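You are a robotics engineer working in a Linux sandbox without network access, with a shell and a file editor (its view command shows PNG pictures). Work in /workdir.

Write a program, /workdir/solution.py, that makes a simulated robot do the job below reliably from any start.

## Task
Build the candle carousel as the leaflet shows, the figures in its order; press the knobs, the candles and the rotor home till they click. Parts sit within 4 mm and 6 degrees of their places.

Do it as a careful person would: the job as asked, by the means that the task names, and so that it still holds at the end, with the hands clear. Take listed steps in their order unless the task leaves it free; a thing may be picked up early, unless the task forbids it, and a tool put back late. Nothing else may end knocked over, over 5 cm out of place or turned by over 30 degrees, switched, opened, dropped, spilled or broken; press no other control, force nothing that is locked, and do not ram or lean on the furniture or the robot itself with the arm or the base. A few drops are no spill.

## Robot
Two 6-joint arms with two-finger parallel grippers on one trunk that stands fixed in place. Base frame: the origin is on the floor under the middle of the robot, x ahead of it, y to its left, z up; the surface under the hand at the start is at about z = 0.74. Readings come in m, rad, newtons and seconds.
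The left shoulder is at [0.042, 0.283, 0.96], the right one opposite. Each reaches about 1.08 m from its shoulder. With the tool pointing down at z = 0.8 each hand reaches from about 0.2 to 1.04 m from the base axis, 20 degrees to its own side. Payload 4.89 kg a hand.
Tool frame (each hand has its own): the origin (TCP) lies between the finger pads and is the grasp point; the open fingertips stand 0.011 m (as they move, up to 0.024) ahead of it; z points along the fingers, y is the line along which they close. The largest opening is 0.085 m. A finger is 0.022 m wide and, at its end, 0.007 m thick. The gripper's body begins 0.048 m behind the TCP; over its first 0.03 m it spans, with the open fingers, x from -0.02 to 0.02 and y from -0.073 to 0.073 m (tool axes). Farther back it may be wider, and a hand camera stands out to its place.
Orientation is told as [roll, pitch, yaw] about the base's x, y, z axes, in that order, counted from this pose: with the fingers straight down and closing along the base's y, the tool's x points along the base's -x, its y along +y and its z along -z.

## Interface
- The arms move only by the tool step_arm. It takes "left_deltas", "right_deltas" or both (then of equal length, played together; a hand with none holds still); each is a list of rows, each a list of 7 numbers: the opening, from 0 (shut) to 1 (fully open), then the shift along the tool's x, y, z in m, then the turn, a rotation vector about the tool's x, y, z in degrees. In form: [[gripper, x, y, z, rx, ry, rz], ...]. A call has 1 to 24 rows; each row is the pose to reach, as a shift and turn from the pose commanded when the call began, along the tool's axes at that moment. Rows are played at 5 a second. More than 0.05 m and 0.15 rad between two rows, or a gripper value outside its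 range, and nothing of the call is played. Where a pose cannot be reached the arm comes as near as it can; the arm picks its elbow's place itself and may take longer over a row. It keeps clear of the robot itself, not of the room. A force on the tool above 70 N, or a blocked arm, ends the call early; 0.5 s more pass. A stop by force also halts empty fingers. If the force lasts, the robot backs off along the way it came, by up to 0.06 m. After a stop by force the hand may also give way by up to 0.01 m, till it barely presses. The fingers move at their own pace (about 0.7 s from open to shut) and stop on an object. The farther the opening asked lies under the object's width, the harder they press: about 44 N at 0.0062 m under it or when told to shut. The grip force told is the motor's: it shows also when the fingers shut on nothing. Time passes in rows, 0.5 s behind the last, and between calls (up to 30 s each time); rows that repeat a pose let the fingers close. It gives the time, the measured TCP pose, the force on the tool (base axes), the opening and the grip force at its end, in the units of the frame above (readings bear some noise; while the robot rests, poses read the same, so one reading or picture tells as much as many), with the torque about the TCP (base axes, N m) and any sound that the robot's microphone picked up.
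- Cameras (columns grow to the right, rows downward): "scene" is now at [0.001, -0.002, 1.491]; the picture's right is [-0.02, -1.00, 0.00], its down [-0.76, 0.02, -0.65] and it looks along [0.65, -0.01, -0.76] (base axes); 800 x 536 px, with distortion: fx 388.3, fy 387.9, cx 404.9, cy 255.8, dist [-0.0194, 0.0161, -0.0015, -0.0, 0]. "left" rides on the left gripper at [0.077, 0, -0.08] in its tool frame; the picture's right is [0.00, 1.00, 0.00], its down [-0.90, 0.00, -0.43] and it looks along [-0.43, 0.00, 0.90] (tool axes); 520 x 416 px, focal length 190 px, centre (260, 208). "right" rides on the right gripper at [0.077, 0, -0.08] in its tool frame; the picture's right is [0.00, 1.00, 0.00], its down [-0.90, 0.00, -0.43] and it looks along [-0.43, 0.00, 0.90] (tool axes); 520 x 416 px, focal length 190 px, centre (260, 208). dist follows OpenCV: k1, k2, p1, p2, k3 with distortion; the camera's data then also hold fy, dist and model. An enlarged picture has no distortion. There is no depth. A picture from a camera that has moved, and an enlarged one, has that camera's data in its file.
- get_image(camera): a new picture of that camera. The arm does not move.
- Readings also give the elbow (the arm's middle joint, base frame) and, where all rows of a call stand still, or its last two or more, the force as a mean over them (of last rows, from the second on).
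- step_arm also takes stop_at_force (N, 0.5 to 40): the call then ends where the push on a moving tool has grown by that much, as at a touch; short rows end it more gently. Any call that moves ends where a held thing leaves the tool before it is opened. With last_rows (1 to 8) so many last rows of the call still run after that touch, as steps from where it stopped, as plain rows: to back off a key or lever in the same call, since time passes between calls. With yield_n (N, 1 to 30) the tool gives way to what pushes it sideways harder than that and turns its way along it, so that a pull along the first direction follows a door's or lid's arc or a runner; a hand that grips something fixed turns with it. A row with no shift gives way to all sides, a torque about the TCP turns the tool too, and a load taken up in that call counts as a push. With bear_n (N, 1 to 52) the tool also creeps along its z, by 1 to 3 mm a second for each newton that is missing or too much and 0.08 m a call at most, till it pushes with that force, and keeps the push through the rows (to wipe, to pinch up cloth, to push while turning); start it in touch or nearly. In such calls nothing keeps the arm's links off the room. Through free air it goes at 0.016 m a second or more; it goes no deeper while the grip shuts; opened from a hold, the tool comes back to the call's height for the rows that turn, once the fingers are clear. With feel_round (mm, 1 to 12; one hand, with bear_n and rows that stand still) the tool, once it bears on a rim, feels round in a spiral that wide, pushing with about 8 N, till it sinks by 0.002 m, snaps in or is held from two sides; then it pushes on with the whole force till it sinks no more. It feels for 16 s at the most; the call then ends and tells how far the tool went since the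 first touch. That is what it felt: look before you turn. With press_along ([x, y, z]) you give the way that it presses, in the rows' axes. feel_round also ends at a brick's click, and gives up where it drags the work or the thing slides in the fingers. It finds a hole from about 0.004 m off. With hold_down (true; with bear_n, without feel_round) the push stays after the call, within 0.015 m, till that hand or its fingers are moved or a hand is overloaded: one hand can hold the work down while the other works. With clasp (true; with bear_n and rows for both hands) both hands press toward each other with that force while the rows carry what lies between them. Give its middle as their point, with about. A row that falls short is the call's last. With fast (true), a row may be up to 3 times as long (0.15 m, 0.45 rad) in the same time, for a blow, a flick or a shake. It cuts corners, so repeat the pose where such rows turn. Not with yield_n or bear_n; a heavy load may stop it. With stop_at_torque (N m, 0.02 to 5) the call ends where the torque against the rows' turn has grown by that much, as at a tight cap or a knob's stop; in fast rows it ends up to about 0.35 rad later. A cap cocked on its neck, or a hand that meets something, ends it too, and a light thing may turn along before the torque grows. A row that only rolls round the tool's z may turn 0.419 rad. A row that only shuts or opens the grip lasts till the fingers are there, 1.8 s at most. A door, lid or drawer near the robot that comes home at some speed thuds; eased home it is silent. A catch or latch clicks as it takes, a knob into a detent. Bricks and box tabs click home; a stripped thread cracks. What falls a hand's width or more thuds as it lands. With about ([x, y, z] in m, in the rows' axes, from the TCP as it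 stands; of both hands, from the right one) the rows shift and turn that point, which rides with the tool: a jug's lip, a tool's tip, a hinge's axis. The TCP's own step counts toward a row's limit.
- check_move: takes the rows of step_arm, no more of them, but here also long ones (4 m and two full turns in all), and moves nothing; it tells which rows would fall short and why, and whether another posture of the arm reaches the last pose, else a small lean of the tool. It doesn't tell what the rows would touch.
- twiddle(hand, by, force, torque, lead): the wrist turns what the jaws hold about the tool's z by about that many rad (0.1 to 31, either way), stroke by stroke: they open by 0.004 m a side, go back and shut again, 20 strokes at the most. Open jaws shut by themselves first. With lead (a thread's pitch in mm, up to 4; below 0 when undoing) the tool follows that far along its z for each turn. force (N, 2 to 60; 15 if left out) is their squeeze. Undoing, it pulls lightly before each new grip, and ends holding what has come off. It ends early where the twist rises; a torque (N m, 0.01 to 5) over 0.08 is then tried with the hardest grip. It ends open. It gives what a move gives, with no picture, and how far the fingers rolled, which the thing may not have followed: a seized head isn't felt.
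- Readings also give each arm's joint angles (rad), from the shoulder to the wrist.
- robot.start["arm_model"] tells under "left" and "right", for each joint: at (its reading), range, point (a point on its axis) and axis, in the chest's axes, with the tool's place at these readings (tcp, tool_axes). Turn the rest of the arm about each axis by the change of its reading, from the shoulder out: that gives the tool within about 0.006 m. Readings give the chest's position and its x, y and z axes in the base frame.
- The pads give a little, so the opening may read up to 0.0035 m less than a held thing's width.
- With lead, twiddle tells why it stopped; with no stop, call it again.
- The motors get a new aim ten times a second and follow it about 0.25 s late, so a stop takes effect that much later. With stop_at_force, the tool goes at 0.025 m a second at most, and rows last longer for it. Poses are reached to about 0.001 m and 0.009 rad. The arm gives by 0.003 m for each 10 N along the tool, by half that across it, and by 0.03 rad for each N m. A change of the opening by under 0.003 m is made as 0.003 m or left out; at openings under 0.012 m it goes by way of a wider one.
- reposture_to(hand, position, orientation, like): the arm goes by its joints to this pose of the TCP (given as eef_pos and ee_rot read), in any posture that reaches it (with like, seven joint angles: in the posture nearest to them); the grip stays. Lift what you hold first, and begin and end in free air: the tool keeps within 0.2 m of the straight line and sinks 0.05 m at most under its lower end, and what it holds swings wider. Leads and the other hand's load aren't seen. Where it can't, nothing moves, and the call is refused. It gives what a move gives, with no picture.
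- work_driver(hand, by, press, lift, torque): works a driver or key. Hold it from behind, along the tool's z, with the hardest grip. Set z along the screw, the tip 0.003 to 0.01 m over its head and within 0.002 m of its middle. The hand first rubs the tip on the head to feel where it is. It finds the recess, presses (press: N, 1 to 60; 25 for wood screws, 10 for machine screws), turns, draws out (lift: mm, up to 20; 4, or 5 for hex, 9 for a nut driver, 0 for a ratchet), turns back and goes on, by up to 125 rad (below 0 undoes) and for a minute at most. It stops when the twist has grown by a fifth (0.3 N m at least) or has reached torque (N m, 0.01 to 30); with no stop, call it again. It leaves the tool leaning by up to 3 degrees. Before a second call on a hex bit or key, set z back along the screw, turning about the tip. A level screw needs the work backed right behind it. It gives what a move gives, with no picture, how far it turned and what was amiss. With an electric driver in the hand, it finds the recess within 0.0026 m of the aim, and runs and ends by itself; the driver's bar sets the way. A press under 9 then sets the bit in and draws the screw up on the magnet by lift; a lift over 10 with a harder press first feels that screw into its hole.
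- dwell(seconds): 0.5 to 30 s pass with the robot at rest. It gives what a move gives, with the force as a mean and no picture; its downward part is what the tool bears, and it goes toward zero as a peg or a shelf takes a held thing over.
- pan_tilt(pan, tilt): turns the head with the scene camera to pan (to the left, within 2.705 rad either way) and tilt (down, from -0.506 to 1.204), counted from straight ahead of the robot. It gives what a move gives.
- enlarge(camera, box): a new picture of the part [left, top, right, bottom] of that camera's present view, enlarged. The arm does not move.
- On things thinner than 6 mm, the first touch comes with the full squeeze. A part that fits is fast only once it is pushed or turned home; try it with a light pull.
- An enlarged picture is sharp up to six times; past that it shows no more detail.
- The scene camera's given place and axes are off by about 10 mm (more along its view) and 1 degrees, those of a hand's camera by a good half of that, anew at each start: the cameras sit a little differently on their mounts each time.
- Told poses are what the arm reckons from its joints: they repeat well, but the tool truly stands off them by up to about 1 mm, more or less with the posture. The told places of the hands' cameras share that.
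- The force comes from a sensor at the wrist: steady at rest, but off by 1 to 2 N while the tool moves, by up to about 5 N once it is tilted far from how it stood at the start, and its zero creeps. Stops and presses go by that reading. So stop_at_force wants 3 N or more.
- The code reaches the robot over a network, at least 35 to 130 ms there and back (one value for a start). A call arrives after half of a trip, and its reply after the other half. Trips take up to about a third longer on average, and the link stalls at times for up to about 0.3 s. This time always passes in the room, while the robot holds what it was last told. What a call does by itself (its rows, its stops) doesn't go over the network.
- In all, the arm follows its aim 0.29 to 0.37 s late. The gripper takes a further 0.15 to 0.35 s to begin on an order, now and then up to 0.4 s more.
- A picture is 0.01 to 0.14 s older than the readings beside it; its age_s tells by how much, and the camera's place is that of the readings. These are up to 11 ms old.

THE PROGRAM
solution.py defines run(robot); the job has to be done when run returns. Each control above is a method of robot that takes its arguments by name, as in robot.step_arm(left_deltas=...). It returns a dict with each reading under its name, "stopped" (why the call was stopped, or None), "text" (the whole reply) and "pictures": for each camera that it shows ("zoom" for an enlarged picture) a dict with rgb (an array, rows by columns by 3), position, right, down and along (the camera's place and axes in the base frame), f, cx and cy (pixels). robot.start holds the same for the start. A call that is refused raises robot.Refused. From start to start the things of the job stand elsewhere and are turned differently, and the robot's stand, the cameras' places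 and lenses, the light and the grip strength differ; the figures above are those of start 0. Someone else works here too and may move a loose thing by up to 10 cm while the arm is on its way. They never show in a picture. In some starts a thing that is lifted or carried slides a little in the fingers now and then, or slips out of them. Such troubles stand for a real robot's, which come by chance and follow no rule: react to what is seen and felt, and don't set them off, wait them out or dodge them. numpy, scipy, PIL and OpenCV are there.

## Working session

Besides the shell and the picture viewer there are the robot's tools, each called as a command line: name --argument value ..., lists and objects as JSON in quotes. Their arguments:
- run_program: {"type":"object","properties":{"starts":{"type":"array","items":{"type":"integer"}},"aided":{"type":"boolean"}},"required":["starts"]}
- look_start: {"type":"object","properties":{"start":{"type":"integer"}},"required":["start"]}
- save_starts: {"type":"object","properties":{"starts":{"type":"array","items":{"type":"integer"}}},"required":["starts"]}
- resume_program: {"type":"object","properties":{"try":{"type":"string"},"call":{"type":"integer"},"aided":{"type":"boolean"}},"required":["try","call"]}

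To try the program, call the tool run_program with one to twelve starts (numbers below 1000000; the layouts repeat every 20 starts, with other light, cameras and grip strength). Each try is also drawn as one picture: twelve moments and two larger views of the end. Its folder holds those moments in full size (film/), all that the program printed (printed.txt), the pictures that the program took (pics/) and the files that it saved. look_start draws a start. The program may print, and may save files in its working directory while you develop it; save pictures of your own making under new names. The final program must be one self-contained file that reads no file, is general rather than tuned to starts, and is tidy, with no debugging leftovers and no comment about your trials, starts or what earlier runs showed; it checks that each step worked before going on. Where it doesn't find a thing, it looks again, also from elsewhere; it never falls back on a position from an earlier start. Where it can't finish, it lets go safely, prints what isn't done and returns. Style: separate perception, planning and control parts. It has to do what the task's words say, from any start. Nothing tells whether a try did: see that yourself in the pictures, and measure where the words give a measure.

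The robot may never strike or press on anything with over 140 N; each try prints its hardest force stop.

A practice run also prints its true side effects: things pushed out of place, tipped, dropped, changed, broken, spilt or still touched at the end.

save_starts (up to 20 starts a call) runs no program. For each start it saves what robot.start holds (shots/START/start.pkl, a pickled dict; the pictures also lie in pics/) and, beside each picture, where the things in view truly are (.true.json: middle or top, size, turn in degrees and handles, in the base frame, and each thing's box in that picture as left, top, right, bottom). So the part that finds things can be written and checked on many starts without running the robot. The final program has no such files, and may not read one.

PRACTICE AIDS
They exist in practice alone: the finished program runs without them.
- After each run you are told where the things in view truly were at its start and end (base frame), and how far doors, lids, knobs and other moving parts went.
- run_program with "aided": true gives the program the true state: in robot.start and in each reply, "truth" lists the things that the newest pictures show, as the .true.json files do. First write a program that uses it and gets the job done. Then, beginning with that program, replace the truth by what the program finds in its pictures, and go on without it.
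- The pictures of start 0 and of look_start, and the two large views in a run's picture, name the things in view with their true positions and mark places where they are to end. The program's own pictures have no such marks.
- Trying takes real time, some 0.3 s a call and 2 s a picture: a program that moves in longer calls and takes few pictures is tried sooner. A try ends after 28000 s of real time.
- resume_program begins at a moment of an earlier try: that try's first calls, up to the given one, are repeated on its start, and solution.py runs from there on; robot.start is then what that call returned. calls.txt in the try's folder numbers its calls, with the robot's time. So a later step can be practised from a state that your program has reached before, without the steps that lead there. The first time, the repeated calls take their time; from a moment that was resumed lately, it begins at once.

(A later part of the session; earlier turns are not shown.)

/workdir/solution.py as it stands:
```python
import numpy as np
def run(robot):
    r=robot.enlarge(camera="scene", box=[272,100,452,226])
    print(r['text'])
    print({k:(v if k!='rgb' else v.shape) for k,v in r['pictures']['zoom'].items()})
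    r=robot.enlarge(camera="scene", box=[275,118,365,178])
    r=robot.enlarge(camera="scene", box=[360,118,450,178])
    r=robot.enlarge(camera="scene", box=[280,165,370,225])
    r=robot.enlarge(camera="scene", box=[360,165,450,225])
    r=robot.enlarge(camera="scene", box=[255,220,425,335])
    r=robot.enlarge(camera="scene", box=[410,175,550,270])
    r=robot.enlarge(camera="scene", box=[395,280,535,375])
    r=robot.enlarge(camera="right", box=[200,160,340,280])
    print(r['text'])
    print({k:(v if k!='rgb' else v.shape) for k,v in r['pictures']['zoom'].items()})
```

run_program --starts '[0]'

```text
start 0: the program ran to its end; ended at 1 s after 9 calls; force stops 0; side effects: none; picture: runs/003_start0/film.png
truly, at the start (base frame, m): carousel base middle [0.595, 0.048, 0.756], turned -180.0 degrees; spindle bearing middle [0.435, -0.036, 0.749], turned -100.0 degrees; carousel spindle middle [0.751, -0.215, 0.832], turned 96.0 degrees; carousel turntable middle [0.536, 0.242, 0.752], turned 62.0 degrees; wooden fir middle [0.525, -0.183, 0.766], turned -50.0 degrees; wooden snowman middle [0.454, -0.135, 0.763], turned 124.0 degrees; wooden gnome middle [0.405, -0.149, 0.766], turned 91.0 degrees; carousel post middle [0.744, -0.147, 0.819], turned 96.0 degrees; carousel post middle [0.758, -0.284, 0.819], turned 96.0 degrees; carousel crossbar middle [0.755, 0.056, 0.745], turned -93.0 degrees; post knob middle [0.434, -0.268, 0.749], turned -110.0 degrees; post knob middle [0.415, -0.074, 0.749], turned 171.0 degrees; carousel rotor middle [0.709, 0.251, 0.761], turned 86.0 degrees; carousel candle middle [0.692, -0.152, 0.778], turned 96.0 degrees; carousel candle middle [0.697, -0.198, 0.778], turned 96.0 degrees; carousel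 candle middle [0.701, -0.243, 0.778], turned 96.0 degrees
truly, at the end (base frame, m): carousel base middle [0.595, 0.048, 0.756], turned -180.0 degrees; spindle bearing middle [0.435, -0.036, 0.749], turned -100.0 degrees; carousel spindle middle [0.751, -0.215, 0.832], turned 96.0 degrees; carousel turntable middle [0.536, 0.242, 0.752], turned 62.0 degrees; wooden fir middle [0.525, -0.183, 0.766], turned -50.0 degrees; wooden snowman middle [0.454, -0.135, 0.763], turned 124.0 degrees; wooden gnome middle [0.405, -0.149, 0.766], turned 91.0 degrees; carousel post middle [0.744, -0.147, 0.819], turned 96.0 degrees; carousel post middle [0.758, -0.284, 0.819], turned 96.0 degrees; carousel crossbar middle [0.755, 0.056, 0.745], turned -93.0 degrees; post knob middle [0.434, -0.268, 0.749], turned -110.0 degrees; post knob middle [0.415, -0.074, 0.749], turned 171.0 degrees; carousel rotor middle [0.709, 0.251, 0.761], turned 86.0 degrees; carousel candle middle [0.692, -0.152, 0.778], turned 96.0 degrees; carousel candle middle [0.697, -0.198, 0.778], turned 96.0 degrees; carousel candle middle [0.701, -0.243, 0.778], turned 96.0 degrees
4.25 times; it has an f, cx and cy of its own
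{'position': array([ 1.000e-03, -2.000e-03,  1.491e+00]), 'right': array([-0.0228, -0.9997,  0.    ]), 'down': array([-0.7621,  0.0174, -0.6473]), 'along': array([ 0.6471, -0.0148, -0.7623]), 'f': 1652.0, 'cx': 582.9, 'cy': 664.5, 'age_s': 0.044, 'rgb': (538, 800, 3)}
3.47 times; it has an f, cx and cy of its own
{'position': array([ 0.5766, -0.2153,  1.0998]), 'right': array([-4.e-04,  1.e+00,  6.e-04]), 'down': array([9.026e-01, 1.000e-04, 4.306e-01]), 'along': array([ 4.306e-01,  8.000e-04, -9.026e-01]), 'f': 659.7, 'cx': 225.3, 'cy': 166.4, 'age_s': 0.031, 'rgb': (416, 520, 3)}
```

```bash
cd /workdir; ls -R runs/003_start0; cat runs/003_start0/calls.txt
```

```text
runs/003_start0:
calls.txt
film
film.png
pics
printed.txt
solution.py

runs/003_start0/film:
00_0s.png
01_0s.png
02_0s.png
03_0s.png
04_0s.png
05_0s.png
06_1s.png
07_1s.png
08_1s.png
09_1s.png
10_1s.png
11_1s.png

runs/003_start0/pics:
000_left.json
000_left.png
000_right.json
000_right.png
000_scene.json
000_scene.png
001_zoom.json
001_zoom.png
002_zoom.json
002_zoom.png
003_zoom.json
003_zoom.png
004_zoom.json
004_zoom.png
005_zoom.json
005_zoom.png
006_zoom.json
006_zoom.png
007_zoom.json
007_zoom.png
008_zoom.json
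008_zoom.png
009_zoom.json
009_zoom.png
1 0.1 s enlarge
2 0.1 s enlarge
3 0.2 s enlarge
4 0.3 s enlarge
5 0.4 s enlarge
6 0.5 s enlarge
7 0.6 s enlarge
8 0.7 s enlarge
9 0.8 s enlarge
```

View /workdir/tmp/m3.png

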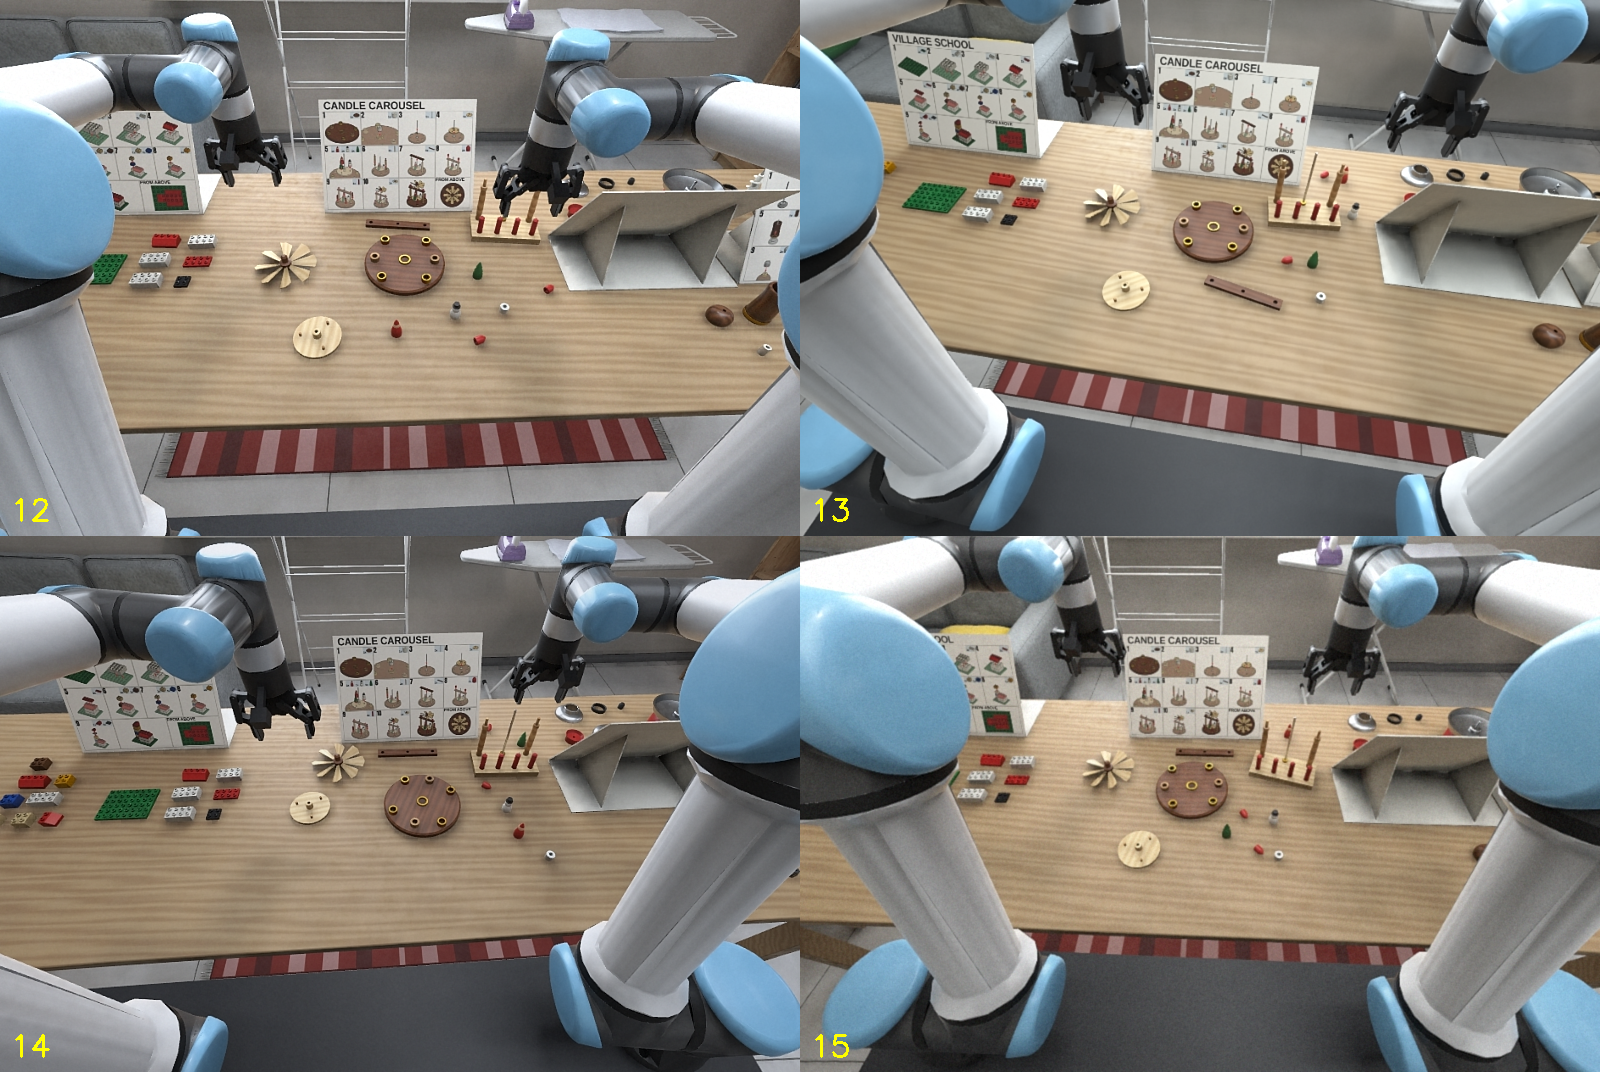

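View /workdir/tmp/m4.png

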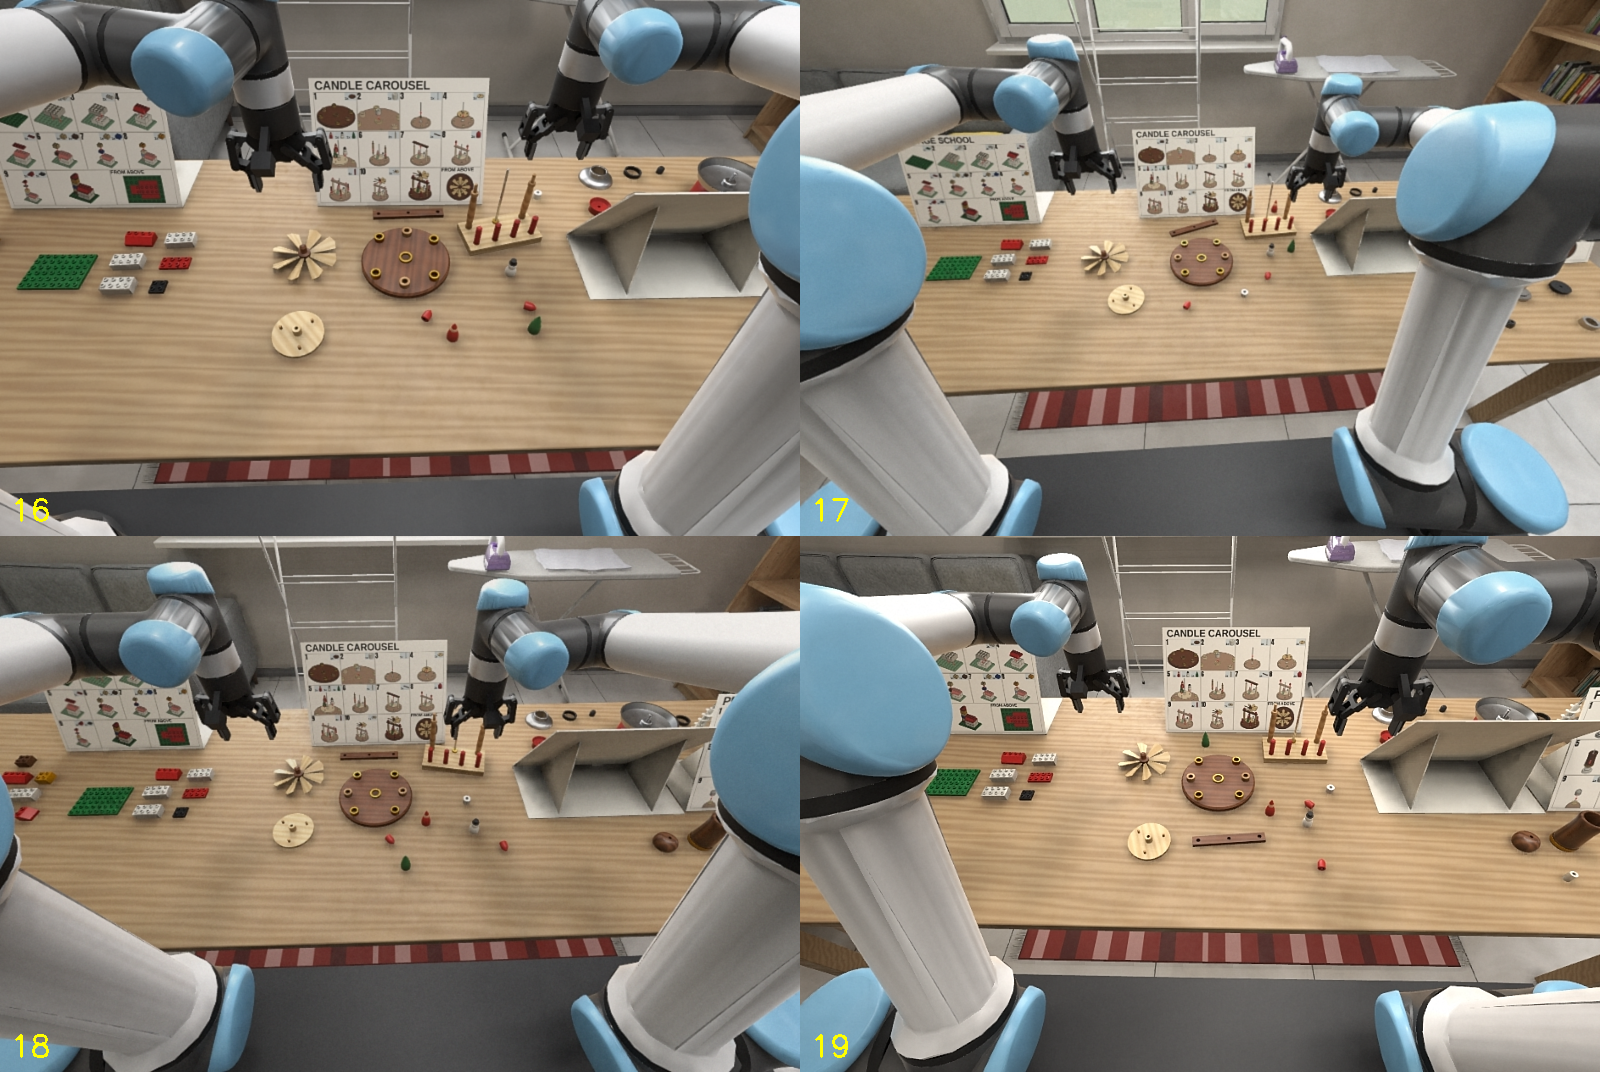

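```bash
cd /workdir; cat > tmp/cat.py <<'E'
import sys, cv2, numpy as np
out=sys.argv[1]; cols=int(sys.argv[2]); fs=sys.argv[3:]
ims=[cv2.imread(f) for f in fs]
h=max(i.shape[0] for i in ims); w=max(i.shape[1] for i in ims)
rows=(len(ims)+cols-1)//cols
M=np.zeros((rows*h,cols*w,3),np.uint8)
for k,i in enumerate(ims):
    M[k//cols*h:k//cols*h+i.shape[0],k%cols*w:k%cols*w+i.shape[1]]=i
cv2.imwrite(out,M)
E
P=runs/003_start0/pics; python3 tmp/cat.py tmp/a.png 2 $P/002_zoom.png $P/003_zoom.png $P/004_zoom.png $P/005_zoom.png; python3 tmp/cat.py tmp/b.png 2 $P/006_zoom.png $P/007_zoom.png $P/008_zoom.png $P/009_zoom.png
```

```text
(no output)
```

View /workdir/tmp/a.png

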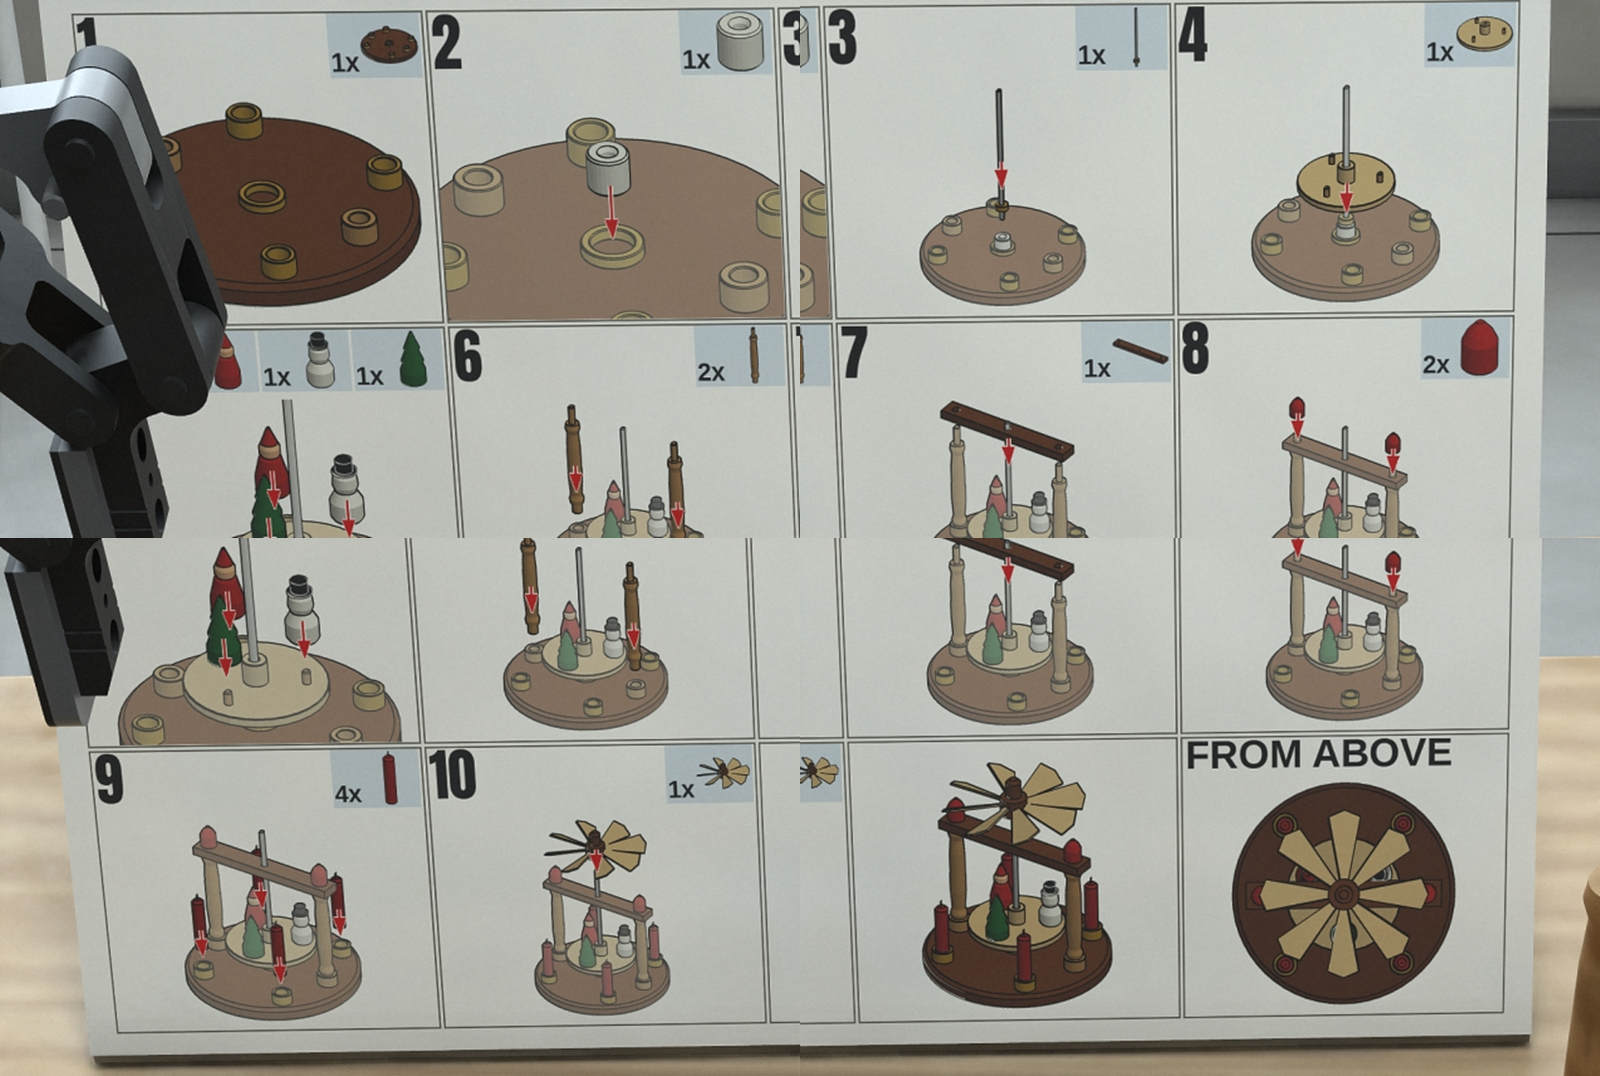

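View /workdir/tmp/b.png

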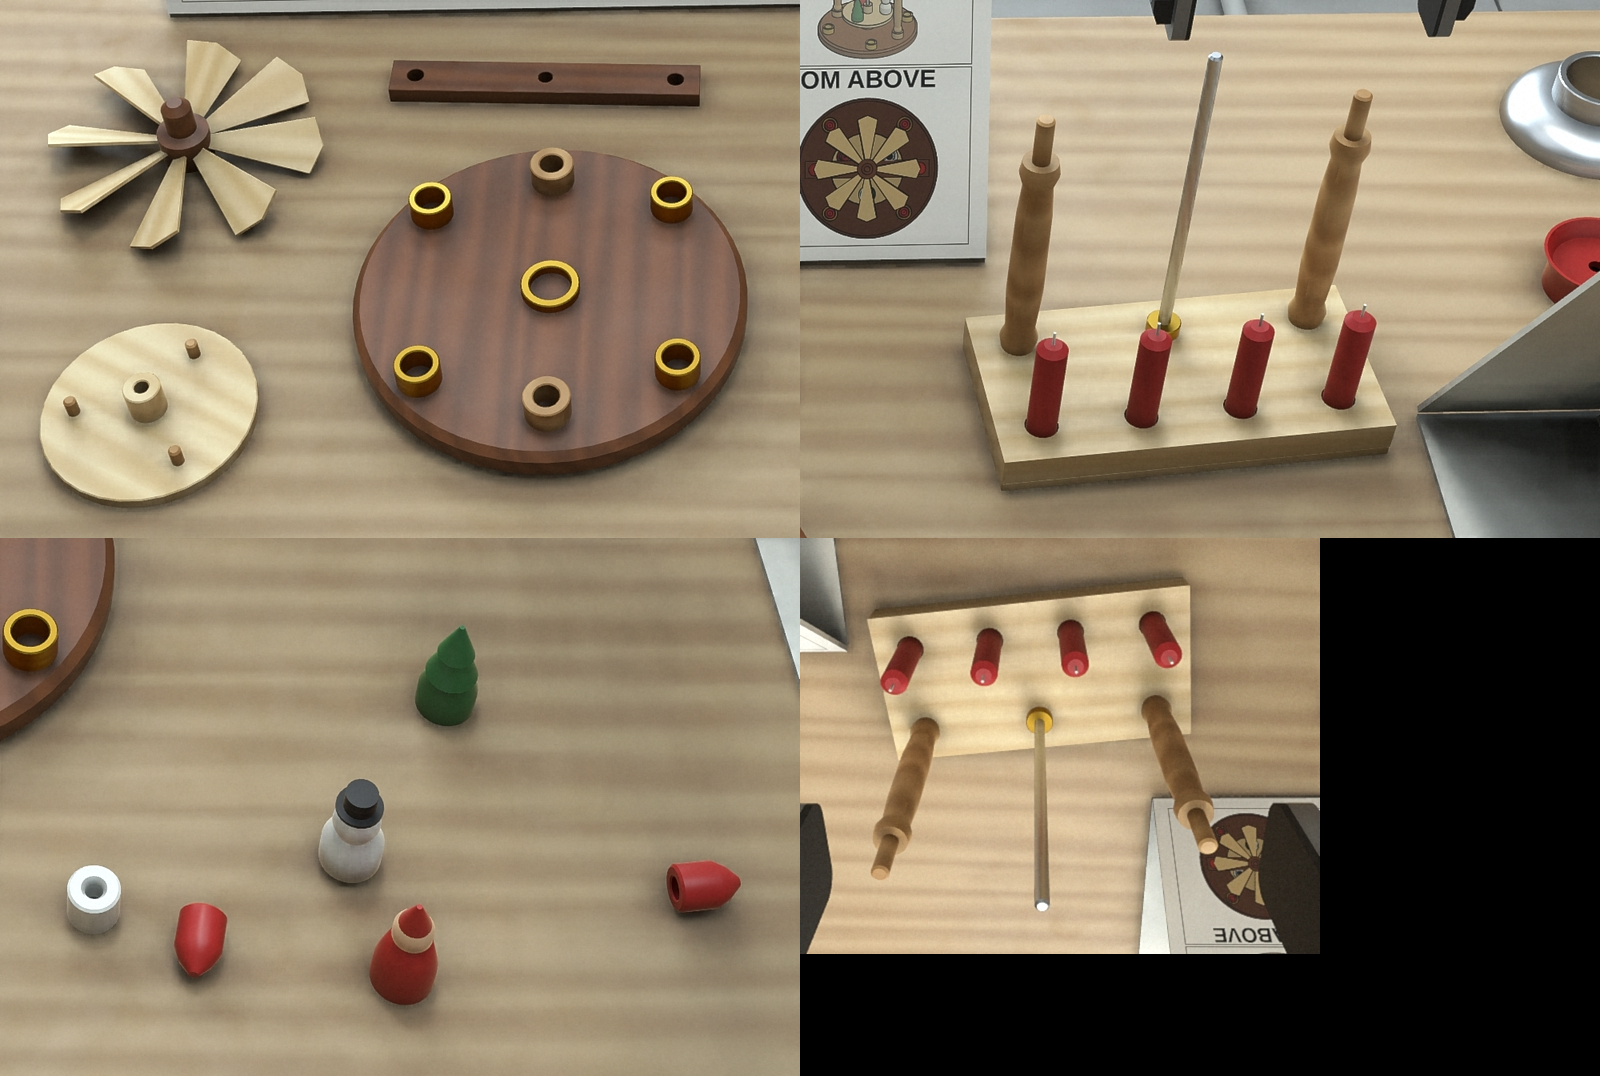

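```bash
cd /workdir; python3 - <<'E'
import pickle
B={0:(280,105,445,222),1:(313,62,478,180),2:(310,113,445,218),3:(328,108,480,215),4:(335,115,475,218),5:(312,87,478,210),6:(300,80,465,205),7:(346,122,475,213),9:(332,118,475,220),10:(335,120,475,218),11:(316,105,465,218),12:(318,99,478,212),13:(352,55,520,185),14:(332,96,483,205),15:(323,98,470,202),16:(308,77,490,206),17:(332,127,457,217),18:(300,103,448,210),19:(362,90,508,197)}
T={}
for s,b in B.items():
    d=pickle.load(open(f'shots/{s}/start.pkl','rb'))
    T[tuple(d['left_eef_pos'])]=b
open('solution.py','w').write(f'''
import numpy as np
T={T!r}
def run(robot):
    p=np.array(robot.start['left_eef_pos'])
    k=min(T,key=lambda q:np.linalg.norm(p-q))
    b=T[k]
    robot.enlarge(camera="scene", box=[b[0]-5,b[1]-5,b[2]+5,b[3]+5])
''')
E
```

```text
(no output)
```

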